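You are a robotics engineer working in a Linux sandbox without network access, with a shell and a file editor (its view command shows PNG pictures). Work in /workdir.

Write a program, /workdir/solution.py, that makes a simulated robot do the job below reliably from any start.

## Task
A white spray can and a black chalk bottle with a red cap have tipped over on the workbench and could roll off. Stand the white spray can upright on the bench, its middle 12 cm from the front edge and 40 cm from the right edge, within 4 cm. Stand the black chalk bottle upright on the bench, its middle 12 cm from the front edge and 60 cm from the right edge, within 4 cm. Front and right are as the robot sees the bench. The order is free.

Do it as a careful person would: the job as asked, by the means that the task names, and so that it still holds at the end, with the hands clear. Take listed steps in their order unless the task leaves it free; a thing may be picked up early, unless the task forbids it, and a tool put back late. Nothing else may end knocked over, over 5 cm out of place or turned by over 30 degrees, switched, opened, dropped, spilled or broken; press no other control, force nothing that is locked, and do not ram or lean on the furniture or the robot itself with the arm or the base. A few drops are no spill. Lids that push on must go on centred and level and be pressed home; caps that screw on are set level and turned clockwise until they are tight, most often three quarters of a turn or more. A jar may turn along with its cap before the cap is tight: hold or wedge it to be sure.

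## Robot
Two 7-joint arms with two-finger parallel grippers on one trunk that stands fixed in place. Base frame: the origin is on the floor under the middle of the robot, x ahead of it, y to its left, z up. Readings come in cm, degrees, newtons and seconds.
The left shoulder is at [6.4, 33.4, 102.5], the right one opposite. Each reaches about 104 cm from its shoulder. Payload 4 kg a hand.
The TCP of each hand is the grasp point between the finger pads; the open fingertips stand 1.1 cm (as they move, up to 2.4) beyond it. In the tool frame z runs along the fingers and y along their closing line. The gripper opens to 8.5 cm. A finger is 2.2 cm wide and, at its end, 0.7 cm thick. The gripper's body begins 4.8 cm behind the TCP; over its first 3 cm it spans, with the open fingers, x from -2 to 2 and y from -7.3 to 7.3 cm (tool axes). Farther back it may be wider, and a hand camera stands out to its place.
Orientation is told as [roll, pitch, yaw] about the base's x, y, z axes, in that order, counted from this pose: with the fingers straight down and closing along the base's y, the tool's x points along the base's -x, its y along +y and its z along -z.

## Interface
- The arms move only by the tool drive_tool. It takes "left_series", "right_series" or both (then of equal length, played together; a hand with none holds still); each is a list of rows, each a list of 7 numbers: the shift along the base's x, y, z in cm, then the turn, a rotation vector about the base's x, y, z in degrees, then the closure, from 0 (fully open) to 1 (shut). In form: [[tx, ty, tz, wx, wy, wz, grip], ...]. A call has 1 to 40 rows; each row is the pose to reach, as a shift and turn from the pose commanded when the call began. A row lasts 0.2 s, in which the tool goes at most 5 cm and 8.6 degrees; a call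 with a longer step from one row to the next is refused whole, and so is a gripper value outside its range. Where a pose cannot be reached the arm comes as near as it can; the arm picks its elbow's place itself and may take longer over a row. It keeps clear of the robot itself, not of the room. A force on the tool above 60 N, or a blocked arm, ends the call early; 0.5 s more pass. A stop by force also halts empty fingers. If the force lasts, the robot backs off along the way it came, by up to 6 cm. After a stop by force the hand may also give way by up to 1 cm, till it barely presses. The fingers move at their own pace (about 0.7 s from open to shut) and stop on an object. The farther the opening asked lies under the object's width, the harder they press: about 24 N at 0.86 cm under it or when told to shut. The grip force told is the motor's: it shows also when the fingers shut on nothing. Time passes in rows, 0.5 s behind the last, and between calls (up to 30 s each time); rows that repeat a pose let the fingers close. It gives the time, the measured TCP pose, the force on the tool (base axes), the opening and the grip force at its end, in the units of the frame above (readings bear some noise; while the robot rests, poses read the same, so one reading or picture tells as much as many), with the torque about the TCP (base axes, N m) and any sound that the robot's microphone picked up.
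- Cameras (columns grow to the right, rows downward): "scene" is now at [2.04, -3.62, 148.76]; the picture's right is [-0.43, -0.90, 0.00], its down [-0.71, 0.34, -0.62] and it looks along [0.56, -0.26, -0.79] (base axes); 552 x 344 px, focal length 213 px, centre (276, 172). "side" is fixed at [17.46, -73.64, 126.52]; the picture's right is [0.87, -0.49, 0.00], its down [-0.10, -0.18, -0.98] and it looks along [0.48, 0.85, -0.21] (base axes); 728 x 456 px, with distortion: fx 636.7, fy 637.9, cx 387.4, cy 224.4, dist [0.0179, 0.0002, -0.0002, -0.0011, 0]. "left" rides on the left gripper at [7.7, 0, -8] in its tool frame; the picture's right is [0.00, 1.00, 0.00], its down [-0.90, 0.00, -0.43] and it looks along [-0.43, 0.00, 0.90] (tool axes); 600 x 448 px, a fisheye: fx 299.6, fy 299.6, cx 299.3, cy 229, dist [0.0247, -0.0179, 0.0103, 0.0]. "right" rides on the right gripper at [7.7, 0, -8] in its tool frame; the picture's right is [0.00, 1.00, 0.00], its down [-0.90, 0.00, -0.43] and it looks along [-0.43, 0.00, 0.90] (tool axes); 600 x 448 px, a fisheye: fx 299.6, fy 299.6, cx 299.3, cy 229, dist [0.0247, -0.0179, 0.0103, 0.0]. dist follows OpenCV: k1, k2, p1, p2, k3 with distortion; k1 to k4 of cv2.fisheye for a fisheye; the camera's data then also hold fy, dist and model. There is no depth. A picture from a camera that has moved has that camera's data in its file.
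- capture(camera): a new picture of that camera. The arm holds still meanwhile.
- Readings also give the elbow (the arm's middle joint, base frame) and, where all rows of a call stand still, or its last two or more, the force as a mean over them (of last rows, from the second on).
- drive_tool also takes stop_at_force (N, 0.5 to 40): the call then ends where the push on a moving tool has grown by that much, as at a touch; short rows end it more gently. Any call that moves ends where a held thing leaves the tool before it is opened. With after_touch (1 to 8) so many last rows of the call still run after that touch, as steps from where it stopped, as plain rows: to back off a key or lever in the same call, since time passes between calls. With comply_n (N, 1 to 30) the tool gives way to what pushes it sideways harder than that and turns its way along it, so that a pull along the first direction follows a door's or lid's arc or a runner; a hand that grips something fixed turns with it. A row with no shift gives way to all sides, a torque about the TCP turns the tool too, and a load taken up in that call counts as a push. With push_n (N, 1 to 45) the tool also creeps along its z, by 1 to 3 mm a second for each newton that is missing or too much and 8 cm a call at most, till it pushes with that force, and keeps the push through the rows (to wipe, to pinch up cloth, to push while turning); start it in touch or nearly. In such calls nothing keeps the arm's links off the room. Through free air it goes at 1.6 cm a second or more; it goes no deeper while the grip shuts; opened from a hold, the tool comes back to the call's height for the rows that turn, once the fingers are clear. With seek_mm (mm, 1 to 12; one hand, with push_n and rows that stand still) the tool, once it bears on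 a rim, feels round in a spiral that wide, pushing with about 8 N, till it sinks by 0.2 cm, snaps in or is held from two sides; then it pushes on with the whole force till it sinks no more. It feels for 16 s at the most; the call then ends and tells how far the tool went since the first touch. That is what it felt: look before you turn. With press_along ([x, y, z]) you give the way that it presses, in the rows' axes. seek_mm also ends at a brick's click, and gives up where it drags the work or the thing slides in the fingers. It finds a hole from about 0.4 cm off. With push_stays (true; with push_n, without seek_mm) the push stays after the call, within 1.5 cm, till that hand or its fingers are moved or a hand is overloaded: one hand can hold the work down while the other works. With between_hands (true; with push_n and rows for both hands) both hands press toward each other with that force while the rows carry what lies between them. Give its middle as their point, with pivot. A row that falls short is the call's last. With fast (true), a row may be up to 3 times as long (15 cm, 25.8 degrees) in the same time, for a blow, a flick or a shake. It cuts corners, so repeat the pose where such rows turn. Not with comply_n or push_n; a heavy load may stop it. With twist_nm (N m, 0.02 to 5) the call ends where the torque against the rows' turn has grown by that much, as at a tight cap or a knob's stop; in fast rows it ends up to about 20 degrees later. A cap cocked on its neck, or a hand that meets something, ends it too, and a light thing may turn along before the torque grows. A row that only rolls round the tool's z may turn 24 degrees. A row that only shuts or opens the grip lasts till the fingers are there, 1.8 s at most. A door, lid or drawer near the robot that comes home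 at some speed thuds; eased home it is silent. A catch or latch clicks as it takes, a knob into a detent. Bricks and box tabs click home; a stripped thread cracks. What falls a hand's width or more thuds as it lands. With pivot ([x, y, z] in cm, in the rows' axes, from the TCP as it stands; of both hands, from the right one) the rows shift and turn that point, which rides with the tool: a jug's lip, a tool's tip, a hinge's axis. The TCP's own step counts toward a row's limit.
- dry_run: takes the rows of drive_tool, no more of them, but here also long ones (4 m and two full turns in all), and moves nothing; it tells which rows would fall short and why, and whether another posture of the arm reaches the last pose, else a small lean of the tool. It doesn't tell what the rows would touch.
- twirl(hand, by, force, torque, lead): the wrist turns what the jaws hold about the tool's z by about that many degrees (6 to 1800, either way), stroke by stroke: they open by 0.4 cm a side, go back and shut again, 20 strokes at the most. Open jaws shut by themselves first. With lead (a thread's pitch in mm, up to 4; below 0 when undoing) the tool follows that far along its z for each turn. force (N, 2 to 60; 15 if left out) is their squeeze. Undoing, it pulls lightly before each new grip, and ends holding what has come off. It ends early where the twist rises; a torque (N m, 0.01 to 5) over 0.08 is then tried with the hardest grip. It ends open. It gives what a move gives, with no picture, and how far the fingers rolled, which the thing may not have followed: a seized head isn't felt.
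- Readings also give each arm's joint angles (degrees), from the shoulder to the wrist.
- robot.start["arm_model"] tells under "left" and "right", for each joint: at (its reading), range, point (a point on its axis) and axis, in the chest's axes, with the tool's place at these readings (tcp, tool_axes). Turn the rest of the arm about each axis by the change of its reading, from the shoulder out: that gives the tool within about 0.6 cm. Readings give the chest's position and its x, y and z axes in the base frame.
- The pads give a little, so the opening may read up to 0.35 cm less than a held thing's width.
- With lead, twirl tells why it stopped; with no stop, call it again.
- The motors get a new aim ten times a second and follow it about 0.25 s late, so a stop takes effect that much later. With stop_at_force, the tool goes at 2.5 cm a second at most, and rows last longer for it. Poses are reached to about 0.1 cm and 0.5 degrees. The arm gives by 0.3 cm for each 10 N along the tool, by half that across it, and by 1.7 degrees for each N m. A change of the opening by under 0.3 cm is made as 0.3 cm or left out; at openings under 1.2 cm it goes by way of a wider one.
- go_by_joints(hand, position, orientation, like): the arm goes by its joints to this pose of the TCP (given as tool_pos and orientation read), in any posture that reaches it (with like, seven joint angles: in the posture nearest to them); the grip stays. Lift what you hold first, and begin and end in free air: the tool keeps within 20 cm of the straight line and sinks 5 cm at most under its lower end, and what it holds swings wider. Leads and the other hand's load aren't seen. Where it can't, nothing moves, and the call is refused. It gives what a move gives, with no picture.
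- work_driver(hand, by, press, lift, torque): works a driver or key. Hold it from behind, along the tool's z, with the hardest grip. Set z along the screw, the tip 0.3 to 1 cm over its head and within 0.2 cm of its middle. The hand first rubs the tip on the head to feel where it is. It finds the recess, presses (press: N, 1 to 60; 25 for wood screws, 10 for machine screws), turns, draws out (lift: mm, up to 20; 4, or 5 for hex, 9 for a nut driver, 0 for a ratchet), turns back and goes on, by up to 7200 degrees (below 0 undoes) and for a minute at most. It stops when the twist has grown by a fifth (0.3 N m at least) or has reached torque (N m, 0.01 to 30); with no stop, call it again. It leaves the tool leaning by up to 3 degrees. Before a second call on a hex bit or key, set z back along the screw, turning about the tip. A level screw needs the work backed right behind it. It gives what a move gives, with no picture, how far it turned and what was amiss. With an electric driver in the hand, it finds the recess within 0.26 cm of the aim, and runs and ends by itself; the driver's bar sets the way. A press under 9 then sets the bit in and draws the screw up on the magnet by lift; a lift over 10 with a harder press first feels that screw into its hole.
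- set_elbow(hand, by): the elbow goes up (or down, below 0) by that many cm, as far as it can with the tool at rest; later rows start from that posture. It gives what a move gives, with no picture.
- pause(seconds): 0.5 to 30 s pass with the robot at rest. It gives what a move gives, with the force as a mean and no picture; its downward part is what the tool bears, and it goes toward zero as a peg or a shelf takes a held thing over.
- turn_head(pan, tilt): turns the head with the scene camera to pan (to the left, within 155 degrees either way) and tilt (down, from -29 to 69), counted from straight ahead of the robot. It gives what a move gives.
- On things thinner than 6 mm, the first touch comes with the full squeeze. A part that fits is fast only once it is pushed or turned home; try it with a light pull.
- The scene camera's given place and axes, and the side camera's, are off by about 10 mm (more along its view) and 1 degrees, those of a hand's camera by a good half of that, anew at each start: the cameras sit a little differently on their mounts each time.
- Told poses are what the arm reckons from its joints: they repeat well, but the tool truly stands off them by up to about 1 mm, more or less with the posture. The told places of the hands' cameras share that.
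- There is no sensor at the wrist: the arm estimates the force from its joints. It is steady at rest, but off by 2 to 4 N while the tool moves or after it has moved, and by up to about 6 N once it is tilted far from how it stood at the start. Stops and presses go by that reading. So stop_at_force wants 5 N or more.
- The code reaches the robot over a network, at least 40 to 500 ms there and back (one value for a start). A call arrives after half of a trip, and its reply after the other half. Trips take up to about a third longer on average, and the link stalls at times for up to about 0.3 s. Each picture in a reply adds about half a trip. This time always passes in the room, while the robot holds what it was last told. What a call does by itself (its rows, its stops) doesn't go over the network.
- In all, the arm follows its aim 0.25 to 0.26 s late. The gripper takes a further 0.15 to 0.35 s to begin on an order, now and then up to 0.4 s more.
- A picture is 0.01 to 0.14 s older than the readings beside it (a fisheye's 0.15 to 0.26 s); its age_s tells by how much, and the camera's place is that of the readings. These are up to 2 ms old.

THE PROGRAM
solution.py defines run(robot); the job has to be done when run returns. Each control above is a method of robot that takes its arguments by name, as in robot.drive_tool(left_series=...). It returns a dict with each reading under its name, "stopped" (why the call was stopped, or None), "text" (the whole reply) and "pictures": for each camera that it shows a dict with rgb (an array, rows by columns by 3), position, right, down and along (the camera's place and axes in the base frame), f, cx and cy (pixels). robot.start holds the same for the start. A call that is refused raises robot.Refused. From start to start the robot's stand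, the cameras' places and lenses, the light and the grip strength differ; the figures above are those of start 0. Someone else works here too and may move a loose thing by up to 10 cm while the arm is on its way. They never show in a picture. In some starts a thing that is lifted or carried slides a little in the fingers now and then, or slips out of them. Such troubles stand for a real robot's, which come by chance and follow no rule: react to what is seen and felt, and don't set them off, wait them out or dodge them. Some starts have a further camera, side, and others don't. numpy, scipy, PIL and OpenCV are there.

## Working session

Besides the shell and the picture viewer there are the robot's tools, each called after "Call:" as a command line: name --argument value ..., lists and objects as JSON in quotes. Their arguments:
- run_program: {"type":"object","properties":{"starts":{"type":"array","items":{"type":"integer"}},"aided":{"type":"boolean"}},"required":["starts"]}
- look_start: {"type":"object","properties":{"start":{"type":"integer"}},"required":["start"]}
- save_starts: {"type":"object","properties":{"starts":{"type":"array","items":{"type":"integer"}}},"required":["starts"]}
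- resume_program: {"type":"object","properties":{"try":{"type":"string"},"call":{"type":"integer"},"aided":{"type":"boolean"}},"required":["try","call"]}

Start 0 reads:
time_s: 0.0
left_tool_pos: [37.33, 4.52, 123.54]
left_orientation: [0.0, 0.0, 0.0]
left_ft_force: [0.0, 0.0, 0.0]
left_moment: [0.0, 0.0, 0.0]
left_opening: 8.51
left_gripper_force: 0.0
left_joint angles: [41.2, 18.5, -1.6, 48.9, 0.5, 112.5, 137.5]
left_elbow: [16.39, 24.6, 142.39]
right_tool_pos: [36.5, -28.03, 117.78]
right_orientation: [0.1, -0.1, -0.2]
right_ft_force: [0.0, 0.0, 0.0]
right_moment: [0.0, 0.0, 0.0]
right_opening: 8.51
right_gripper_force: 0.1
right_joint angles: [107.9, -19.5, 71.8, 84.3, 18.9, 101.2, 146.5]
right_elbow: [11.11, -45.49, 142.4]
chest position: [0.0, -0.0, 102.49]
chest axes: [[1.0, 0.0, 0.0], [0.0, 1.0, 0.0], [0.0, 0.0, 1.0]]
head pan, tilt: [-25.3, 51.9]
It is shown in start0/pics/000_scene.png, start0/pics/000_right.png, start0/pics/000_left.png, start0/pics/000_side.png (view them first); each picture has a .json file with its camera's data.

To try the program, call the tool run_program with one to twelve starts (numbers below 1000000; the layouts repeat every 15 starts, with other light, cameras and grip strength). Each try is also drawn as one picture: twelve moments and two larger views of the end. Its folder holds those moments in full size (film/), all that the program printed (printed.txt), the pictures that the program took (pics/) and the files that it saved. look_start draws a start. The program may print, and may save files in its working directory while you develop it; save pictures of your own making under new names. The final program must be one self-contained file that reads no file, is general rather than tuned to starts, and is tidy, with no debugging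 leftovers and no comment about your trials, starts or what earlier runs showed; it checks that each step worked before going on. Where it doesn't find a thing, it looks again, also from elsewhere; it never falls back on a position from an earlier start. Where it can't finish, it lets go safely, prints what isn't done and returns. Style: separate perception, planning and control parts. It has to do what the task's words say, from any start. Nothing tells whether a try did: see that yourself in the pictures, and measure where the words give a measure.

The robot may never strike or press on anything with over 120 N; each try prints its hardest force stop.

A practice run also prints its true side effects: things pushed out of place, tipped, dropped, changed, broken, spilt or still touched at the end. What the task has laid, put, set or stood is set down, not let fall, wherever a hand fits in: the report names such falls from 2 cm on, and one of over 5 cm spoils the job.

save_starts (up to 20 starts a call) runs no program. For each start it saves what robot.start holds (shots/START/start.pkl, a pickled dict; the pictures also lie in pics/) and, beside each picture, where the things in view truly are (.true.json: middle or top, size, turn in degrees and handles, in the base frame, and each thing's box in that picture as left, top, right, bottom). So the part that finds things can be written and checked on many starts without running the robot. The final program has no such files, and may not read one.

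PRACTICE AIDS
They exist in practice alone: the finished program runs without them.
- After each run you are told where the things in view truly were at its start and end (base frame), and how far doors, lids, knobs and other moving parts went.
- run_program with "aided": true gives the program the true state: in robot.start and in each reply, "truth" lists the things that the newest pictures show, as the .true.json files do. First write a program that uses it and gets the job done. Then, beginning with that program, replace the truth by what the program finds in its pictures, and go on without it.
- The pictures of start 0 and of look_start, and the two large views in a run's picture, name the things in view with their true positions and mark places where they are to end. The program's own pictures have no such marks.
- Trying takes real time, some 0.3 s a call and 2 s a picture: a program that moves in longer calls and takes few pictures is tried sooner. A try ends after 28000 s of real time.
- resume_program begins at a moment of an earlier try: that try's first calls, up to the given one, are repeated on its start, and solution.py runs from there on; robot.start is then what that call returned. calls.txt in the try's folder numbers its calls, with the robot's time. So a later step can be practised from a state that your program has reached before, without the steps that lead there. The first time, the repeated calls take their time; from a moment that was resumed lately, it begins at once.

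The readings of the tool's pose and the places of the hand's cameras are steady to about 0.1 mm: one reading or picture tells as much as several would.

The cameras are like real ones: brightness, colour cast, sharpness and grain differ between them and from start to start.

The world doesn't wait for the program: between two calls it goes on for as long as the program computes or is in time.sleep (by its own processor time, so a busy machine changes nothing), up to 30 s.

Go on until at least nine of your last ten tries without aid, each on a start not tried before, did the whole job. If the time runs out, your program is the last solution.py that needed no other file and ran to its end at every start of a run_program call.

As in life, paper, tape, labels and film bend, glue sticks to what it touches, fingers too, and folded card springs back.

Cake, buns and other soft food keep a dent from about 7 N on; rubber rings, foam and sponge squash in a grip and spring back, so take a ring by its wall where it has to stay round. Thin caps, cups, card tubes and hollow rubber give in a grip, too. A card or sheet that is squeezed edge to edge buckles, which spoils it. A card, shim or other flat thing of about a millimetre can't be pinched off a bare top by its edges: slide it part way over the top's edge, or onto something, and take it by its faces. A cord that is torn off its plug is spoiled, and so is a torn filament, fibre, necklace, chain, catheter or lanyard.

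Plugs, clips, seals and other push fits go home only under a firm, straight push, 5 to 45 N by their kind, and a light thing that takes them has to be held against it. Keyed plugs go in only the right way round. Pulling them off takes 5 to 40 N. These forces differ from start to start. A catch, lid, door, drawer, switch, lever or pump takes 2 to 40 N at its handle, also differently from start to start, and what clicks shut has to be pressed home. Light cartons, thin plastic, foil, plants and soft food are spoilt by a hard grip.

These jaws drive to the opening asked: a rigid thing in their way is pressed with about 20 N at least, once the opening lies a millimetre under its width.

```bash
cd /workdir; ls -laR . | head -60; for f in start0/pics/*.json; do echo $f; cat $f; echo; done; nproc; python3 -c "import cv2, scipy, numpy; print(cv2.__version__, scipy.__version__, numpy.__version__)"; pip list 2>/dev/null
```

```text
.:
total 16
drwxr-xr-x  4 agent agent 4096 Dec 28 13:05 .
drwxr-xr-x 22 root  root  4096 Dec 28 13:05 ..
drwxr-xr-x  2 agent agent 4096 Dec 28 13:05 pics
drwxr-xr-x  3 agent agent 4096 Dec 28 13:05 start0

./pics:
total 8
drwxr-xr-x 2 agent agent 4096 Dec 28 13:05 .
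drwxr-xr-x 4 agent agent 4096 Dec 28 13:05 ..

./start0:
total 12
drwxr-xr-x 3 agent agent 4096 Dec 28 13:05 .
drwxr-xr-x 4 agent agent 4096 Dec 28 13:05 ..
drwxr-xr-x 2 agent agent 4096 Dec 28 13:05 pics

./start0/pics:
total 1624
drwxr-xr-x 2 agent agent   4096 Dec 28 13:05 .
drwxr-xr-x 3 agent agent   4096 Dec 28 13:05 ..
-rw-r--r-- 1 agent agent    267 Jan  1  1970 000_left.json
-rw-r--r-- 1 agent agent 401523 Jan  1  1970 000_left.png
-rw-r--r-- 1 agent agent    268 Jan  1  1970 000_right.json
-rw-r--r-- 1 agent agent 394468 Jan  1  1970 000_right.png
-rw-r--r-- 1 agent agent    195 Jan  1  1970 000_scene.json
-rw-r--r-- 1 agent agent 346451 Jan  1  1970 000_scene.png
-rw-r--r-- 1 agent agent    276 Jan  1  1970 000_side.json
-rw-r--r-- 1 agent agent 483691 Jan  1  1970 000_side.png
start0/pics/000_left.json
{"position": [29.66, 4.51, 131.58], "right": [0.0002, 1.0, -0.0002], "down": [0.9028, -0.0002, 0.4301], "along": [0.4301, -0.0003, -0.9028], "f": 299.6, "cx": 299.3, "cy": 229.0, "fy": 299.6, "dist": [0.0247, -0.0179, 0.0103, 0.0], "model": "fisheye", "age_s": 0.224}
start0/pics/000_right.json
{"position": [28.76, -27.99, 125.79], "right": [0.0042, 1.0, 0.0013], "down": [0.9023, -0.0044, 0.4312], "along": [0.4312, -0.0006, -0.9023], "f": 299.6, "cx": 299.3, "cy": 229.0, "fy": 299.6, "dist": [0.0247, -0.0179, 0.0103, 0.0], "model": "fisheye", "age_s": 0.199}
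start0/pics/000_scene.json
{"position": [2.04, -3.62, 148.76], "right": [-0.4281, -0.9037, 0.0], "down": [-0.7112, 0.3369, -0.617], "along": [0.5576, -0.2641, -0.7869], "f": 213.0, "cx": 276.0, "cy": 172.0, "age_s": 0.036}
start0/pics/000_side.json
{"position": [17.46, -73.64, 126.52], "right": [0.8692, -0.4945, 0.0], "down": [-0.1022, -0.1796, -0.9784], "along": [0.4838, 0.8504, -0.2066], "f": 636.7, "cx": 387.4, "cy": 224.4, "fy": 637.9, "dist": [0.0179, 0.0002, -0.0002, -0.0011, 0], "model": "radial", "age_s": 0.048}
2
4.12.0 1.16.1 2.3.5
```

View /workdir/start0/pics/000_scene.png

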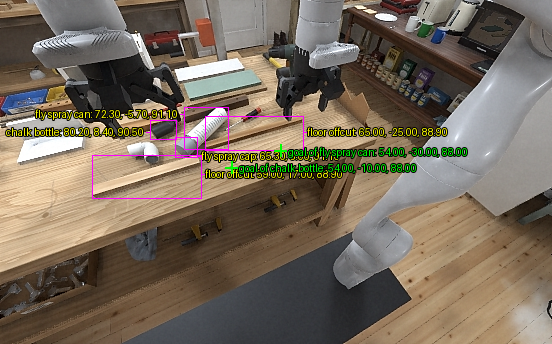

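View /workdir/start0/pics/000_right.png

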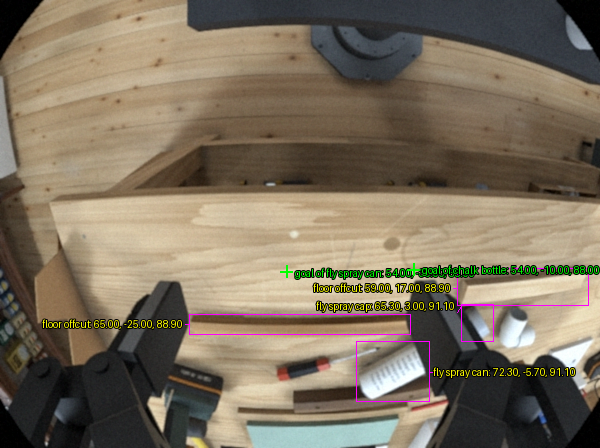

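View /workdir/start0/pics/000_left.png

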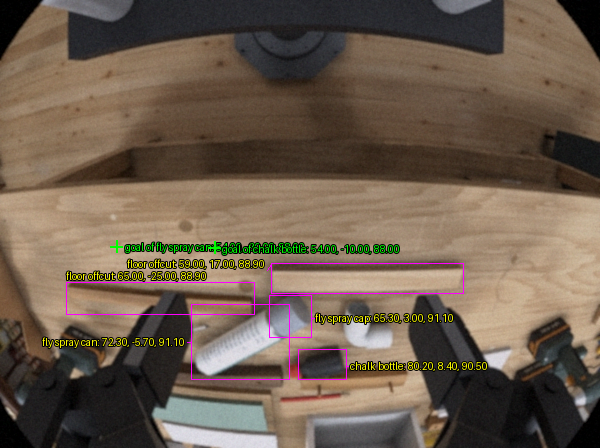

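View /workdir/start0/pics/000_side.png

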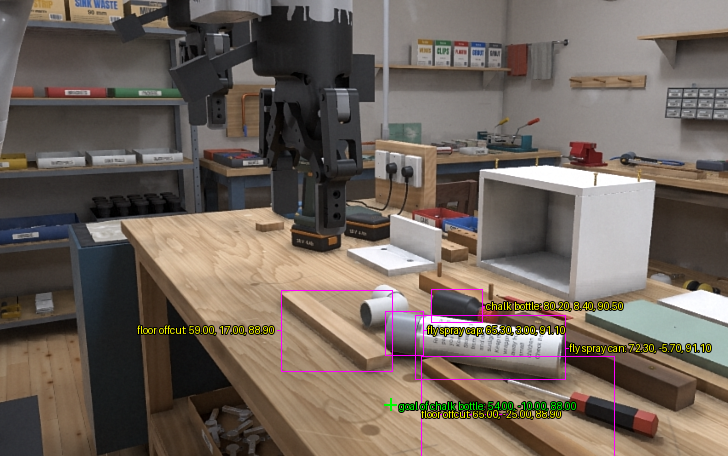

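Call:
save_starts --starts '[0,1,2,3,4,5,6,7,8,9,10,11,12,13,14,15,16,17,18,19]'

```text
shots/0: start.pkl, pics/000_scene.true.json, pics/000_right.true.json, pics/000_left.true.json, pics/000_side.true.json
shots/1: start.pkl, pics/000_scene.true.json, pics/000_right.true.json, pics/000_left.true.json, pics/000_side.true.json
shots/2: start.pkl, pics/000_scene.true.json, pics/000_right.true.json, pics/000_left.true.json, pics/000_side.true.json
shots/3: start.pkl, pics/000_scene.true.json, pics/000_right.true.json, pics/000_left.true.json, pics/000_side.true.json
shots/4: start.pkl, pics/000_scene.true.json, pics/000_right.true.json, pics/000_left.true.json, pics/000_side.true.json
shots/5: start.pkl, pics/000_scene.true.json, pics/000_right.true.json, pics/000_left.true.json, pics/000_side.true.json
shots/6: start.pkl, pics/000_scene.true.json, pics/000_right.true.json, pics/000_left.true.json, pics/000_side.true.json
shots/7: start.pkl, pics/000_scene.true.json, pics/000_right.true.json, pics/000_left.true.json, pics/000_side.true.json
shots/8: start.pkl, pics/000_scene.true.json, pics/000_right.true.json, pics/000_left.true.json, pics/000_side.true.json
shots/9: start.pkl, pics/000_scene.true.json, pics/000_right.true.json, pics/000_left.true.json, pics/000_side.true.json
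shots/10: start.pkl, pics/000_scene.true.json, pics/000_right.true.json, pics/000_left.true.json, pics/000_side.true.json
shots/11: start.pkl, pics/000_scene.true.json, pics/000_right.true.json, pics/000_left.true.json, pics/000_side.true.json
shots/12: start.pkl, pics/000_scene.true.json, pics/000_right.true.json, pics/000_left.true.json, pics/000_side.true.json
shots/13: start.pkl, pics/000_scene.true.json, pics/000_right.true.json, pics/000_left.true.json, pics/000_side.true.json
shots/14: start.pkl, pics/000_scene.true.json, pics/000_right.true.json, pics/000_left.true.json, pics/000_side.true.json
shots/15: start.pkl, pics/000_scene.true.json, pics/000_right.true.json, pics/000_left.true.json, pics/000_side.true.json
shots/16: start.pkl, pics/000_scene.true.json, pics/000_right.true.json, pics/000_left.true.json, pics/000_side.true.json
shots/17: start.pkl, pics/000_scene.true.json, pics/000_right.true.json, pics/000_left.true.json, pics/000_side.true.json
shots/18: start.pkl, pics/000_scene.true.json, pics/000_right.true.json, pics/000_left.true.json, pics/000_side.true.json
shots/19: start.pkl, pics/000_scene.true.json, pics/000_right.true.json, pics/000_left.true.json, pics/000_side.true.json
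```

```bash
cd /workdir; ls shots/0 shots/0/pics; cat shots/0/pics/000_scene.true.json; echo; python3 -c "
import pickle
s=pickle.load(open('shots/0/start.pkl','rb'))
for k,v in s.items():
    if k=='pictures':
        for c,p in v.items(): print(c,{a:(b if a!='rgb' else b.shape) for a,b in p.items()})
    else: print(k,repr(v))
"
```

```text
shots/0:
pics
start.pkl

shots/0/pics:
000_left.json
000_left.png
000_left.true.json
000_right.json
000_right.png
000_right.true.json
000_scene.json
000_scene.png
000_scene.true.json
000_side.json
000_side.png
000_side.true.json
{"time_s": 0.0, "things": [{"name": "fly spray can", "centre": [72.3, -5.7, 91.1], "size": [6.2, 6.2, 23.6], "yaw": 39.0, "tilt": 90, "foot_top_z": [87.5, 94.7], "box": [184, 107, 228, 149]}, {"name": "assembly bench", "top": [87.0, 30.0, 88.0], "size": [196.0, 86.0], "yaw": 90.0}, {"name": "chalk bottle", "centre": [80.2, 8.4, 90.5], "size": [5.2, 5.2, 10.7], "yaw": -159.0, "tilt": 90, "foot_top_z": [87.0, 94.1], "box": [150, 120, 176, 139]}, {"name": "floor offcut", "centre": [65.0, -25.0, 88.9], "size": [42.0, 3.0, 1.9], "yaw": 90.0, "tilt": 0, "foot_top_z": [88.0, 89.9], "box": [205, 116, 303, 150]}, {"name": "fly spray cap", "centre": [65.3, 3.0, 91.1], "size": [6.1, 6.0, 4.8], "yaw": 39.0, "tilt": 90, "foot_top_z": [87.5, 94.7], "box": [175, 137, 197, 157]}, {"name": "floor offcut", "centre": [59.0, 17.0, 88.9], "size": [34.0, 4.2, 1.9], "yaw": 90.0, "tilt": 0, "foot_top_z": [88.0, 89.9], "box": [92, 155, 201, 198]}]}
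stopped None
text 'time_s: 0.0\nleft_tool_pos: [37.33, 4.52, 123.54]\nleft_orientation: [0.0, 0.0, 0.0]\nleft_ft_force: [0.0, 0.0, 0.0]\nleft_moment: [0.0, 0.0, 0.0]\nleft_opening: 8.51\nleft_gripper_force: 0.0\nleft_joint angles: [41.2, 18.5, -1.6, 48.9, 0.5, 112.5, 137.5]\nleft_elbow: [16.39, 24.6, 142.39]\nright_tool_pos: [36.5, -28.03, 117.78]\nright_orientation: [0.1, -0.1, -0.2]\nright_ft_force: [0.0, 0.0, 0.0]\nright_moment: [0.0, 0.0, 0.0]\nright_opening: 8.51\nright_gripper_force: 0.1\nright_joint angles: [107.9, -19.5, 71.8, 84.3, 18.9, 101.2, 146.5]\nright_elbow: [11.11, -45.49, 142.4]\nchest position: [0.0, -0.0, 102.49]\nchest axes: [[1.0, 0.0, 0.0], [0.0, 1.0, 0.0], [0.0, 0.0, 1.0]]\nhead pan, tilt: [-25.3, 51.9]'
time_s 0.0
left_tool_pos [37.33, 4.52, 123.54]
left_orientation [0.0, 0.0, 0.0]
left_ft_force [0.0, 0.0, 0.0]
left_moment [0.0, 0.0, 0.0]
left_opening 8.51
left_gripper_force 0.0
left_joint angles [41.2, 18.5, -1.6, 48.9, 0.5, 112.5, 137.5]
left_elbow [16.39, 24.6, 142.39]
right_tool_pos [36.5, -28.03, 117.78]
right_orientation [0.1, -0.1, -0.2]
right_ft_force [0.0, 0.0, 0.0]
right_moment [0.0, 0.0, 0.0]
right_opening 8.51
right_gripper_force 0.1
right_joint angles [107.9, -19.5, 71.8, 84.3, 18.9, 101.2, 146.5]
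right_elbow [11.11, -45.49, 142.4]
chest position [0.0, -0.0, 102.49]
chest axes [[1.0, 0.0, 0.0], [0.0, 1.0, 0.0], [0.0, 0.0, 1.0]]
head pan, tilt [-25.3, 51.9]
scene {'position': array([  2.04,  -3.62, 148.76]), 'right': array([-0.4281, -0.9037,  0.    ]), 'down': array([-0.7112,  0.3369, -0.617 ]), 'along': array([ 0.5576, -0.2641, -0.7869]), 'f': 213.0, 'cx': 276.0, 'cy': 172.0, 'age_s': 0.036, 'rgb': (344, 552, 3)}
right {'position': array([ 28.76, -27.99, 125.79]), 'right': array([0.0042, 1.    , 0.0013]), 'down': array([ 0.9023, -0.0044,  0.4312]), 'along': array([ 4.312e-01, -6.000e-04, -9.023e-01]), 'f': 299.6, 'cx': 299.3, 'cy': 229.0, 'fy': 299.6, 'dist': array([ 0.0247, -0.0179,  0.0103,  0.    ]), 'model': 'fisheye', 'age_s': 0.199, 'rgb': (448, 600, 3)}
left {'position': array([ 29.66,   4.51, 131.58]), 'right': array([ 2.e-04,  1.e+00, -2.e-04]), 'down': array([ 9.028e-01, -2.000e-04,  4.301e-01]), 'along': array([ 4.301e-01, -3.000e-04, -9.028e-01]), 'f': 299.6, 'cx': 299.3, 'cy': 229.0, 'fy': 299.6, 'dist': array([ 0.0247, -0.0179,  0.0103,  0.    ]), 'model': 'fisheye', 'age_s': 0.224, 'rgb': (448, 600, 3)}
side {'position': array([ 17.46, -73.64, 126.52]), 'right': array([ 0.8692, -0.4945,  0.    ]), 'down': array([-0.1022, -0.1796, -0.9784]), 'along': array([ 0.4838,  0.8504, -0.2066]), 'f': 636.7, 'cx': 387.4, 'cy': 224.4, 'fy': 637.9, 'dist': array([ 0.0179,  0.0002, -0.0002, -0.0011,  0.    ]), 'model': 'radial', 'age_s': 0.048, 'rgb': (456, 728, 3)}
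arm_model {'left': {'at': [41.19, 18.47, -1.56, 48.95, 0.53, 112.54, 137.53], 'range': [[-175.0, 175.0], [-126.0, 126.0], [-175.0, 175.0], [2.0, 145.0], [-175.0, 175.0], [-117.0, 117.0], [-175.0, 175.0]], 'point': [[6.0, 33.0, -12.84], [6.35, 33.4, 0.0], [11.79, 29.5, 19.95], [16.37, 24.64, 39.91], [30.14, 11.18, 47.93], [37.34, 4.56, 51.99], [37.34, 4.54, 35.25]], 'axis': [[0.0, 0.0, -1.0], [0.6585, 0.7526, 0.0], [0.2384, -0.2086, 0.9485], [0.6778, 0.7352, -0.0086], [0.6811, -0.6233, 0.3841], [0.6752, 0.7377, -0.0001], [0.0005, -0.0006, -1.0]], 'slides': [False, False, False, False, False, False, False], 'tcp': [37.34, 4.53, 21.04], 'tool_axes': [[-1.0, -0.0001, -0.0005], [-0.0001, 1.0, -0.0006], [0.0005, -0.0006, -1.0]]}, 'right': {'at': [107.9, -19.47, 71.79, 84.35, 18.86, 101.21, 146.5], 'range': [[-175.0, 175.0], [-126.0, 126.0], [-175.0, 175.0], [2.0, 145.0], [-175.0, 175.0], [-117.0, 117.0], [-175.0, 175.0]], 'point': [[6.0, -33.0, -12.84], [6.51, -32.83, 0.0], [9.27, -39.31, 19.83], [11.06, -45.51, 39.87], [27.78, -33.8, 44.17], [36.45, -28.09, 46.25], [36.48, -28.06, 29.5]], 'axis': [[0.0, 0.0, 1.0], [-0.9516, -0.3073, 0.0], [-0.1025, 0.3172, -0.9428], [-0.5726, 0.7562, 0.3167], [-0.8196, -0.5383, -0.1965], [-0.5489, 0.8359, -0.0003], [-0.0019, -0.0009, 1.0]], 'slides': [False, False, False, False, False, False, False], 'tcp': [36.5, -28.04, 15.3], 'tool_axes': [[-1.0, 0.0037, -0.0019], [0.0037, 1.0, 0.0009], [0.0019, 0.0009, -1.0]]}}
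```

```bash
cd /workdir; python3 -c "
import pickle,json,glob
for i in range(20):
    s=pickle.load(open(f'shots/{i}/start.pkl','rb'))
    print(i,s['left_tool_pos'],s['right_tool_pos'],s['chest position'],s['head pan, tilt'],list(s['pictures']))
    seen={}
    for f in glob.glob(f'shots/{i}/pics/*.true.json'):
        d=json.load(open(f))
        for t in (d if isinstance(d,list) else d.get('things',d)):
            seen[str(t.get('name'))+str(t.get('middle'))]=t
    for k,t in seen.items(): print('   ',{a:b for a,b in t.items() if a!='box'})
" | head -200
```

```text
0 [37.33, 4.52, 123.54] [36.5, -28.03, 117.78] [0.0, -0.0, 102.49] [-25.3, 51.9] ['scene', 'right', 'left', 'side']
    {'name': 'fly spray can', 'centre': [72.3, -5.7, 91.1], 'size': [6.2, 6.2, 23.6], 'yaw': 39.0, 'tilt': 90, 'foot_top_z': [87.5, 94.7]}
    {'name': 'assembly bench', 'top': [87.0, 30.0, 88.0], 'size': [196.0, 86.0], 'yaw': 90.0}
    {'name': 'chalk bottle', 'centre': [80.2, 8.4, 90.5], 'size': [5.2, 5.2, 10.7], 'yaw': -159.0, 'tilt': 90, 'foot_top_z': [87.0, 94.1]}
    {'name': 'floor offcut', 'centre': [59.0, 17.0, 88.9], 'size': [34.0, 4.2, 1.9], 'yaw': 90.0, 'tilt': 0, 'foot_top_z': [88.0, 89.9]}
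    {'name': 'fly spray cap', 'centre': [65.3, 3.0, 91.1], 'size': [6.1, 6.0, 4.8], 'yaw': 39.0, 'tilt': 90, 'foot_top_z': [87.5, 94.7]}
1 [35.72, 11.92, 115.68] [33.73, -16.6, 118.19] [-0.0, -0.0, 102.48] [-12.2, 30.7] ['scene', 'right', 'left', 'side']
    {'name': 'fly spray can', 'centre': [77.3, 4.3, 91.1], 'size': [6.2, 6.2, 23.6], 'yaw': 39.0, 'tilt': 90, 'foot_top_z': [87.5, 94.7]}
    {'name': 'chalk bottle', 'centre': [85.2, 18.5, 90.5], 'size': [5.2, 5.2, 10.7], 'yaw': -159.0, 'tilt': 90, 'foot_top_z': [87.0, 94.1]}
    {'name': 'floor offcut', 'centre': [64.0, 27.0, 88.9], 'size': [34.0, 4.2, 1.9], 'yaw': 90.0, 'tilt': 0, 'foot_top_z': [88.0, 89.9]}
    {'name': 'fly spray cap', 'centre': [70.3, 13.0, 91.1], 'size': [6.1, 6.0, 4.8], 'yaw': 39.0, 'tilt': 90, 'foot_top_z': [87.5, 94.7]}
2 [44.56, 11.39, 113.51] [31.4, -20.74, 122.23] [-0.01, 0.01, 102.48] [-22.9, 36.6] ['scene', 'right', 'left', 'side']
    {'name': 'fly spray can', 'centre': [77.3, -0.7, 91.1], 'size': [6.2, 6.2, 23.6], 'yaw': 39.0, 'tilt': 90, 'foot_top_z': [87.5, 94.7]}
    {'name': 'assembly bench', 'top': [92.0, 35.0, 88.0], 'size': [196.0, 86.0], 'yaw': 90.0}
    {'name': 'chalk bottle', 'centre': [85.2, 13.5, 90.5], 'size': [5.2, 5.2, 10.7], 'yaw': -159.0, 'tilt': 90, 'foot_top_z': [87.0, 94.1]}
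    {'name': 'floor offcut', 'centre': [64.0, 22.0, 88.9], 'size': [34.0, 4.2, 1.9], 'yaw': 90.0, 'tilt': 0, 'foot_top_z': [88.0, 89.9]}
    {'name': 'fly spray cap', 'centre': [70.3, 8.0, 91.1], 'size': [6.1, 6.0, 4.8], 'yaw': 39.0, 'tilt': 90, 'foot_top_z': [87.5, 94.7]}
    {'name': 'waste elbow', 'centre': [74.5, 22.5, 90.3], 'size': [9.2, 9.2, 4.6], 'yaw': 89.0, 'tilt': 0, 'foot_top_z': [88.0, 92.6]}
3 [37.01, 6.66, 116.02] [35.83, -28.85, 120.58] [0.0, 0.0, 102.49] [-18.3, 45.6] ['scene', 'right', 'left', 'side']
    {'name': 'fly spray can', 'centre': [72.3, -5.7, 91.1], 'size': [6.2, 6.2, 23.6], 'yaw': 39.0, 'tilt': 90, 'foot_top_z': [87.5, 94.7]}
    {'name': 'assembly bench', 'top': [87.0, 30.0, 88.0], 'size': [196.0, 86.0], 'yaw': 90.0}
    {'name': 'chalk bottle', 'centre': [80.2, 8.5, 90.5], 'size': [5.2, 5.2, 10.7], 'yaw': -159.0, 'tilt': 90, 'foot_top_z': [87.0, 94.1]}
    {'name': 'floor offcut', 'centre': [65.0, -25.0, 88.9], 'size': [42.0, 3.0, 1.9], 'yaw': 90.0, 'tilt': 0, 'foot_top_z': [88.0, 89.9]}
    {'name': 'fly spray cap', 'centre': [65.3, 3.0, 91.1], 'size': [6.1, 6.0, 4.8], 'yaw': 39.0, 'tilt': 90, 'foot_top_z': [87.5, 94.7]}
    {'name': 'waste elbow', 'centre': [69.5, 17.5, 90.3], 'size': [9.2, 9.2, 4.6], 'yaw': 89.0, 'tilt': 0, 'foot_top_z': [88.0, 92.6]}
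4 [43.29, 15.71, 113.47] [34.33, -15.31, 121.24] [0.0, -0.02, 102.48] [-9.0, 35.9] ['scene', 'right', 'left', 'side']
    {'name': 'fly spray can', 'centre': [77.3, 4.3, 91.1], 'size': [6.2, 6.2, 23.6], 'yaw': 39.0, 'tilt': 90, 'foot_top_z': [87.5, 94.7]}
    {'name': 'assembly bench', 'top': [92.0, 40.0, 88.0], 'size': [196.0, 86.0], 'yaw': 90.0}
    {'name': 'chalk bottle', 'centre': [85.2, 18.4, 90.5], 'size': [5.2, 5.2, 10.7], 'yaw': -159.0, 'tilt': 90, 'foot_top_z': [87.0, 94.1]}
    {'name': 'floor offcut', 'centre': [64.0, 27.0, 88.9], 'size': [34.0, 4.2, 1.9], 'yaw': 90.0, 'tilt': 0, 'foot_top_z': [88.0, 89.9]}
    {'name': 'fly spray cap', 'centre': [70.3, 13.0, 91.1], 'size': [6.1, 6.0, 4.8], 'yaw': 39.0, 'tilt': 90, 'foot_top_z': [87.5, 94.7]}
    {'name': 'waste elbow', 'centre': [74.6, 27.4, 90.3], 'size': [9.2, 9.2, 4.6], 'yaw': 89.0, 'tilt': 0, 'foot_top_z': [88.0, 92.6]}
5 [36.62, 8.73, 113.48] [39.11, -24.24, 118.36] [-0.0, -0.0, 102.48] [-15.8, 45.9] ['scene', 'right', 'left', 'side']
    {'name': 'fly spray can', 'centre': [77.3, -0.7, 91.1], 'size': [6.2, 6.2, 23.6], 'yaw': 39.0, 'tilt': 90, 'foot_top_z': [87.5, 94.7]}
    {'name': 'assembly bench', 'top': [92.0, 35.0, 88.0], 'size': [196.0, 86.0], 'yaw': 90.0}
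    {'name': 'chalk bottle', 'centre': [85.2, 13.5, 90.5], 'size': [5.2, 5.2, 10.7], 'yaw': -159.0, 'tilt': 90, 'foot_top_z': [87.0, 94.1]}
    {'name': 'floor offcut', 'centre': [70.0, -20.0, 88.9], 'size': [42.0, 3.0, 1.9], 'yaw': 90.0, 'tilt': 0, 'foot_top_z': [88.0, 89.9]}
    {'name': 'fly spray cap', 'centre': [70.3, 8.0, 91.1], 'size': [6.1, 6.0, 4.8], 'yaw': 39.0, 'tilt': 90, 'foot_top_z': [87.5, 94.7]}
6 [36.89, 7.26, 113.5] [32.9, -18.32, 119.68] [-0.01, -0.01, 102.47] [-21.8, 41.5] ['scene', 'right', 'left', 'side']
    {'name': 'fly spray can', 'centre': [72.3, -5.7, 91.1], 'size': [6.2, 6.2, 23.6], 'yaw': 39.0, 'tilt': 90, 'foot_top_z': [87.5, 94.7]}
    {'name': 'assembly bench', 'top': [87.0, 30.0, 88.0], 'size': [196.0, 86.0], 'yaw': 90.0}
    {'name': 'chalk bottle', 'centre': [80.2, 8.5, 90.5], 'size': [5.2, 5.2, 10.7], 'yaw': -159.0, 'tilt': 90, 'foot_top_z': [87.0, 94.1]}
    {'name': 'floor offcut', 'centre': [65.0, -25.0, 88.9], 'size': [42.0, 3.0, 1.9], 'yaw': 90.0, 'tilt': 0, 'foot_top_z': [88.0, 89.9]}
    {'name': 'fly spray cap', 'centre': [65.3, 3.0, 91.1], 'size': [6.1, 6.0, 4.8], 'yaw': 39.0, 'tilt': 90, 'foot_top_z': [87.5, 94.7]}
    {'name': 'waste elbow', 'centre': [69.5, 17.5, 90.3], 'size': [9.2, 9.2, 4.6], 'yaw': 89.0, 'tilt': 0, 'foot_top_z': [88.0, 92.6]}
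7 [34.48, 15.02, 119.18] [33.78, -16.58, 122.24] [0.0, -0.01, 102.49] [-17.2, 47.3] ['scene', 'right', 'left', 'side']
    {'name': 'fly spray can', 'centre': [77.3, 4.3, 91.1], 'size': [6.2, 6.2, 23.6], 'yaw': 39.0, 'tilt': 90, 'foot_top_z': [87.5, 94.7]}
    {'name': 'assembly bench', 'top': [92.0, 40.0, 88.0], 'size': [196.0, 86.0], 'yaw': 90.0}
    {'name': 'chalk bottle', 'centre': [85.2, 18.5, 90.5], 'size': [5.2, 5.2, 10.7], 'yaw': -159.0, 'tilt': 90, 'foot_top_z': [87.0, 94.1]}
    {'name': 'floor offcut', 'centre': [64.0, 27.0, 88.9], 'size': [34.0, 4.2, 1.9], 'yaw': 90.0, 'tilt': 0, 'foot_top_z': [88.0, 89.9]}
8 [44.48, 11.64, 113.5] [34.55, -14.91, 118.92] [-0.01, -0.01, 102.47] [-25.9, 50.8] ['scene', 'right', 'left', 'side']
    {'name': 'fly spray can', 'centre': [77.3, -0.7, 91.1], 'size': [6.2, 6.2, 23.6], 'yaw': 39.0, 'tilt': 90, 'foot_top_z': [87.5, 94.7]}
    {'name': 'assembly bench', 'top': [92.0, 35.0, 88.0], 'size': [196.0, 86.0], 'yaw': 90.0}
    {'name': 'chalk bottle', 'centre': [85.2, 13.5, 90.5], 'size': [5.2, 5.2, 10.7], 'yaw': -159.0, 'tilt': 90, 'foot_top_z': [87.0, 94.1]}
    {'name': 'floor offcut', 'centre': [64.0, 22.0, 88.9], 'size': [34.0, 4.2, 1.9], 'yaw': 90.0, 'tilt': 0, 'foot_top_z': [88.0, 89.9]}
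    {'name': 'fly spray cap', 'centre': [70.3, 8.0, 91.1], 'size': [6.1, 6.0, 4.8], 'yaw': 39.0, 'tilt': 90, 'foot_top_z': [87.5, 94.7]}
    {'name': 'waste elbow', 'centre': [74.5, 22.5, 90.3], 'size': [9.2, 9.2, 4.6], 'yaw': 89.0, 'tilt': 0, 'foot_top_z': [88.0, 92.6]}
9 [42.88, 16.58, 113.51] [32.75, -18.47, 118.57] [0.02, -0.0, 102.47] [-14.9, 47.2] ['scene', 'right', 'left', 'side']
    {'name': 'fly spray can', 'centre': [77.3, 4.3, 91.1], 'size': [6.2, 6.2, 23.6], 'yaw': 39.0, 'tilt': 90, 'foot_top_z': [87.5, 94.7]}
    {'name': 'assembly bench', 'top': [92.0, 40.0, 88.0], 'size': [196.0, 86.0], 'yaw': 90.0}
    {'name': 'chalk bottle', 'centre': [85.2, 18.5, 90.5], 'size': [5.2, 5.2, 10.7], 'yaw': -159.0, 'tilt': 90, 'foot_top_z': [87.0, 94.1]}
    {'name': 'floor offcut', 'centre': [64.0, 27.0, 88.9], 'size': [34.0, 4.2, 1.9], 'yaw': 90.0, 'tilt': 0, 'foot_top_z': [88.0, 89.9]}
    {'name': 'fly spray cap', 'centre': [70.3, 13.0, 91.1], 'size': [6.1, 6.0, 4.8], 'yaw': 39.0, 'tilt': 90, 'foot_top_z': [87.5, 94.7]}
    {'name': 'waste elbow', 'centre': [74.5, 27.5, 90.3], 'size': [9.2, 9.2, 4.6], 'yaw': 89.0, 'tilt': 0, 'foot_top_z': [88.0, 92.6]}
10 [36.1, 10.6, 115.66] [41.03, -20.74, 113.51] [-0.0, 0.0, 102.48] [-19.1, 40.2] ['scene', 'right', 'left', 'side']
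    {'name': 'fly spray can', 'centre': [77.3, -0.7, 91.1], 'size': [6.2, 6.2, 23.6], 'yaw': 39.0, 'tilt': 90, 'foot_top_z': [87.5, 94.7]}
    {'name': 'assembly bench', 'top': [92.0, 35.0, 88.0], 'size': [196.0, 86.0], 'yaw': 90.0}
    {'name': 'chalk bottle', 'centre': [85.2, 13.4, 90.5], 'size': [5.2, 5.2, 10.7], 'yaw': -159.0, 'tilt': 90, 'foot_top_z': [87.0, 94.1]}
    {'name': 'floor offcut', 'centre': [64.0, 22.0, 88.9], 'size': [34.0, 4.2, 1.9], 'yaw': 90.0, 'tilt': 0, 'foot_top_z': [88.0, 89.9]}
    {'name': 'fly spray cap', 'centre': [70.3, 8.0, 91.1], 'size': [6.1, 6.0, 4.8], 'yaw': 39.0, 'tilt': 90, 'foot_top_z': [87.5, 94.7]}
11 [43.3, 15.46, 113.58] [32.91, -18.17, 119.78] [0.01, -0.0, 102.47] [-15.9, 40.0] ['scene', 'right', 'left', 'side']
    {'name': 'fly spray can', 'centre': [77.3, 4.3, 91.1], 'size': [6.2, 6.2, 23.6], 'yaw': 39.0, 'tilt': 90, 'foot_top_z': [87.5, 94.7]}
    {'name': 'assembly bench', 'top': [92.0, 40.0, 88.0], 'size': [196.0, 86.0], 'yaw': 90.0}
    {'name': 'chalk bottle', 'centre': [85.2, 18.4, 90.5], 'size': [5.2, 5.2, 10.7], 'yaw': -159.0, 'tilt': 90, 'foot_top_z': [87.0, 94.1]}
    {'name': 'floor offcut', 'centre': [64.0, 27.0, 88.9], 'size': [34.0, 4.2, 1.9], 'yaw': 90.0, 'tilt': 0, 'foot_top_z': [88.0, 89.9]}
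    {'name': 'fly spray cap', 'centre': [70.3, 13.0, 91.1], 'size': [6.1, 6.0, 4.8], 'yaw': 39.0, 'tilt': 90, 'foot_top_z': [87.5, 94.7]}
    {'name': 'waste elbow', 'centre': [74.6, 27.4, 90.3], 'size': [9.2, 9.2, 4.6], 'yaw': 89.0, 'tilt': 0, 'foot_top_z': [88.0, 92.6]}
12 [35.27, 13.04, 121.45] [32.41, -19.09, 120.67] [0.0, -0.0, 102.48] [-8.4, 49.1] ['scene', 'right', 'left', 'side']
    {'name': 'fly spray can', 'centre': [77.3, -0.7, 91.1], 'size': [6.2, 6.2, 23.6], 'yaw': 39.0, 'tilt': 90, 'foot_top_z': [87.5, 94.7]}
    {'name': 'assembly bench', 'top': [92.0, 35.0, 88.0], 'size': [196.0, 86.0], 'yaw': 90.0}
    {'name': 'chalk bottle', 'centre': [85.2, 13.5, 90.5], 'size': [5.2, 5.2, 10.7], 'yaw': -159.0, 'tilt': 90, 'foot_top_z': [87.0, 94.1]}
    {'name': 'floor offcut', 'centre': [64.0, 22.0, 88.9], 'size': [34.0, 4.2, 1.9], 'yaw': 90.0, 'tilt': 0, 'foot_top_z': [88.0, 89.9]}
13 [34.85, 14.09, 117.25] [39.13, -24.07, 117.63] [0.01, 0.0, 102.48] [-24.0, 42.9] ['scene', 'right', 'left', 'side']
    {'name': 'fly spray can', 'centre': [77.3, -0.7, 91.1], 'size': [6.2, 6.2, 23.6], 'yaw': 39.0, 'tilt': 90, 'foot_top_z': [87.5, 94.7]}
    {'name': 'assembly bench', 'top': [92.0, 35.0, 88.0], 'size': [196.0, 86.0], 'yaw': 90.0}
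    {'name': 'chalk bottle', 'centre': [85.2, 13.5, 90.5], 'size': [5.2, 5.2, 10.7], 'yaw': -159.0, 'tilt': 90, 'foot_top_z': [87.0, 94.1]}
    {'name': 'floor offcut', 'centre': [70.0, -20.0, 88.9], 'size': [42.0, 3.0, 1.9], 'yaw': 90.0, 'tilt': 0, 'foot_top_z': [88.0, 89.9]}
    {'name': 'fly spray cap', 'centre': [70.3, 8.0, 91.1], 'size': [6.1, 6.0, 4.8], 'yaw': 39.0, 'tilt': 90, 'foot_top_z': [87.5, 94.7]}
14 [36.38, 9.53, 121.62] [42.18, -18.25, 115.74] [-0.0, -0.0, 102.48] [-14.2, 38.8] ['scene', 'right', 'left', 'side']
    {'name': 'fly spray can', 'centre': [77.3, -0.7, 91.1], 'size': [6.2, 6.2, 23.6], 'yaw': 39.0, 'tilt': 90, 'foot_top_z': [87.5, 94.7]}
    {'name': 'assembly bench', 'top': [92.0, 35.0, 88.0], 'size': [196.0, 86.0], 'yaw': 90.0}
    {'name': 'chalk bottle', 'centre': [85.2, 13.4, 90.5], 'size': [5.2, 5.2, 10.7], 'yaw': -159.0, 'tilt': 90, 'foot_top_z': [87.0, 94.1]}
    {'name': 'floor offcut', 'centre': [64.0, 22.0, 88.9], 'size': [34.0, 4.2, 1.9], 'yaw': 90.0, 'tilt': 0, 'foot_top_z': [88.0, 89.9]}
15 [44.12, 13.03, 113.54] [40.22, -22.41, 117.45] [-0.0, -0.01, 102.48] [-15.4, 45.5] ['scene', 'right', 'left', 'side']
    {'name': 'fly spray can', 'centre': [72.3, -5.7, 91.1], 'size': [6.2, 6.2, 23.6], 'yaw': 39.0, 'tilt': 90, 'foot_top_z': [87.5, 94.7]}
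    {'name': 'assembly bench', 'top': [87.0, 30.0, 88.0], 'size': [196.0, 86.0], 'yaw': 90.0}
    {'name': 'chalk bottle', 'centre': [80.2, 8.5, 90.5], 'size': [5.2, 5.2, 10.7], 'yaw': -159.0, 'tilt': 90, 'foot_top_z': [87.0, 94.1]}
    {'name': 'floor offcut', 'centre': [65.0, -25.0, 88.9], 'size': [42.0, 3.0, 1.9], 'yaw': 90.0, 'tilt': 0, 'foot_top_z': [88.0, 89.9]}
    {'name': 'fly spray cap', 'centre': [65.3, 3.0, 91.1], 'size': [6.1, 6.0, 4.8], 'yaw': 39.0, 'tilt': 90, 'foot_top_z': [87.5, 94.7]}
    {'name': 'waste elbow', 'centre': [69.5, 17.5, 90.3], 'size': [9.2, 9.2, 4.6], 'yaw': 89.0, 'tilt': 0, 'foot_top_z': [88.0, 92.6]}
16 [36.03, 10.78, 117.05] [40.84, -21.16, 113.5] [0.0, 0.0, 102.49] [-11.3, 44.5] ['scene', 'right', 'left', 'side']
    {'name': 'fly spray can', 'centre': [77.3, 4.3, 91.1], 'size': [6.2, 6.2, 23.6], 'yaw': 39.0, 'tilt': 90, 'foot_top_z': [87.5, 94.7]}
    {'name': 'assembly bench', 'top': [92.0, 40.0, 88.0], 'size': [196.0, 86.0], 'yaw': 90.0}
    {'name': 'chalk bottle', 'centre': [85.2, 18.4, 90.5], 'size': [5.2, 5.2, 10.7], 'yaw': -159.0, 'tilt': 90, 'foot_top_z': [87.0, 94.1]}
    {'name': 'floor offcut', 'centre': [64.0, 27.0, 88.9], 'size': [34.0, 4.2, 1.9], 'yaw': 90.0, 'tilt': 0, 'foot_top_z': [88.0, 89.9]}
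    {'name': 'fly spray cap', 'centre': [70.3, 13.0, 91.1], 'size': [6.1, 6.0, 4.8], 'yaw': 39.0, 'tilt': 90, 'foot_top_z': [87.5, 94.7]}
17 [44.15, 12.87, 113.49] [42.03, -18.72, 113.57] [0.02, 0.01, 102.49] [-25.7, 45.3] ['scene', 'right', 'left', 'side']
    {'name': 'fly spray can', 'centre': [77.3, -0.7, 91.1], 'size': [6.2, 6.2, 23.6], 'yaw': 39.0, 'tilt': 90, 'foot_top_z': [87.5, 94.7]}
    {'name': 'assembly bench', 'top': [92.0, 35.0, 88.0], 'size': [196.0, 86.0], 'yaw': 90.0}
    {'name': 'chalk bottle', 'centre': [85.2, 13.4, 90.5], 'size': [5.2, 5.2, 10.7], 'yaw': -159.0, 'tilt': 90, 'foot_top_z': [87.0, 94.1]}
    {'name': 'floor offcut', 'centre': [70.0, -20.0, 88.9], 'size': [42.0, 3.0, 1.9], 'yaw': 90.0, 'tilt': 0, 'foot_top_z': [88.0, 89.9]}
    {'name': 'fly spray cap', 'centre': [70.3, 8.0, 91.1], 'size': [6.1, 6.0, 4.8], 'yaw': 39.0, 'tilt': 90, 'foot_top_z': [87.5, 94.7]}
    {'name': 'waste elbow', 'centre': [74.6, 22.4, 90.3], 'size': [9.2, 9.2, 4.6], 'yaw': 89.0, 'tilt': 0, 'foot_top_z': [88.0, 92.6]}
18 [37.12, 6.2, 118.51] [35.74, -28.85, 118.99] [0.0, -0.0, 102.47] [-12.4, 33.5] ['scene', 'right', 'left', 'side']
    {'name': 'fly spray can', 'centre': [72.3, -5.7, 91.1], 'size': [6.2, 6.2, 23.6], 'yaw': 39.0, 'tilt': 90, 'foot_top_z': [87.5, 94.7]}
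    {'name': 'assembly bench', 'top': [87.0, 30.0, 88.0], 'size': [196.0, 86.0], 'yaw': 90.0}
    {'name': 'chalk bottle', 'centre': [80.2, 8.5, 90.5], 'size': [5.2, 5.2, 10.7], 'yaw': -159.0, 'tilt': 90, 'foot_top_z': [87.0, 94.1]}
    {'name': 'floor offcut', 'centre': [65.0, -25.0, 88.9], 'size': [42.0, 3.0, 1.9], 'yaw': 90.0, 'tilt': 0, 'foot_top_z': [88.0, 89.9]}
    {'name': 'fly spray cap', 'centre': [65.3, 3.0, 91.1], 'size': [6.1, 6.0, 4.8], 'yaw': 39.0, 'tilt': 90, 'foot_top_z': [87.5, 94.7]}
    {'name': 'waste elbow', 'centre': [69.5, 17.5, 90.3], 'size': [9.2, 9.2, 4.6], 'yaw': 89.0, 'tilt': 0, 'foot_top_z': [88.0, 92.6]}
19 [42.91, 16.48, 113.51] [40.85, -21.1, 117.07] [0.03, -0.01, 102.46] [-6.4, 28.4] ['scene', 'right', 'left', 'side']
    {'name': 'fly spray can', 'centre': [77.3, 4.3, 91.1], 'size': [6.2, 6.2, 23.6], 'yaw': 39.0, 'tilt': 90, 'foot_top_z': [87.5, 94.7]}
    {'name': 'assembly bench', 'top': [92.0, 40.0, 88.0], 'size': [196.0, 86.0], 'yaw': 90.0}
    {'name': 'chalk bottle', 'centre': [85.2, 18.5, 90.5], 'size': [5.2, 5.2, 10.7], 'yaw': -159.0, 'tilt': 90, 'foot_top_z': [87.0, 94.1]}
    {'name': 'floor offcut', 'centre': [70.0, -15.0, 88.9], 'size': [42.0, 3.0, 1.9], 'yaw': 90.0, 'tilt': 0, 'foot_top_z': [88.0, 89.9]}
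    {'name': 'fly spray cap', 'centre': [70.3, 13.0, 91.1], 'size': [6.1, 6.0, 4.8], 'yaw': 39.0, 'tilt': 90, 'foot_top_z': [87.5, 94.7]}
    {'name': 'waste elbow', 'centre': [74.5, 27.5, 90.3], 'size': [9.2, 9.2, 4.6], 'yaw': 89.0, 'tilt': 0, 'foot_top_z': [88.0, 92.6]}
```

```bash
cd /workdir; mkdir -p dev; cat > dev/montage.py <<'E'
import sys,cv2,numpy as np
def montage(files,out,cols=3,scale=1.0):
    ims=[cv2.imread(f) if isinstance(f,str) else f for f in files]
    ims=[cv2.resize(i,None,fx=scale,fy=scale,interpolation=cv2.INTER_AREA if scale<1 else cv2.INTER_CUBIC) for i in ims]
    h=max(i.shape[0] for i in ims); w=max(i.shape[1] for i in ims)
    rows=(len(ims)+cols-1)//cols
    M=np.zeros((rows*h,cols*w,3),np.uint8)
    for k,i in enumerate(ims):
        M[k//cols*h:k//cols*h+i.shape[0],k%cols*w:k%cols*w+i.shape[1]]=i
    cv2.imwrite(out,M)
if __name__=='__main__':
    montage(sys.argv[4:],sys.argv[1],int(sys.argv[2]),float(sys.argv[3]))
E
python3 dev/montage.py dev/m1.png 3 1 shots/{1,2,3,4,5,6,7,8,9}/pics/000_scene.png
python3 dev/montage.py dev/m2.png 3 1 shots/{1,2,3,4,5,6}/pics/000_left.png
python3 dev/montage.py dev/m3.png 2 1 shots/{0,1,2,3,4,5}/pics/000_side.png
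```

```text
(no output)
```

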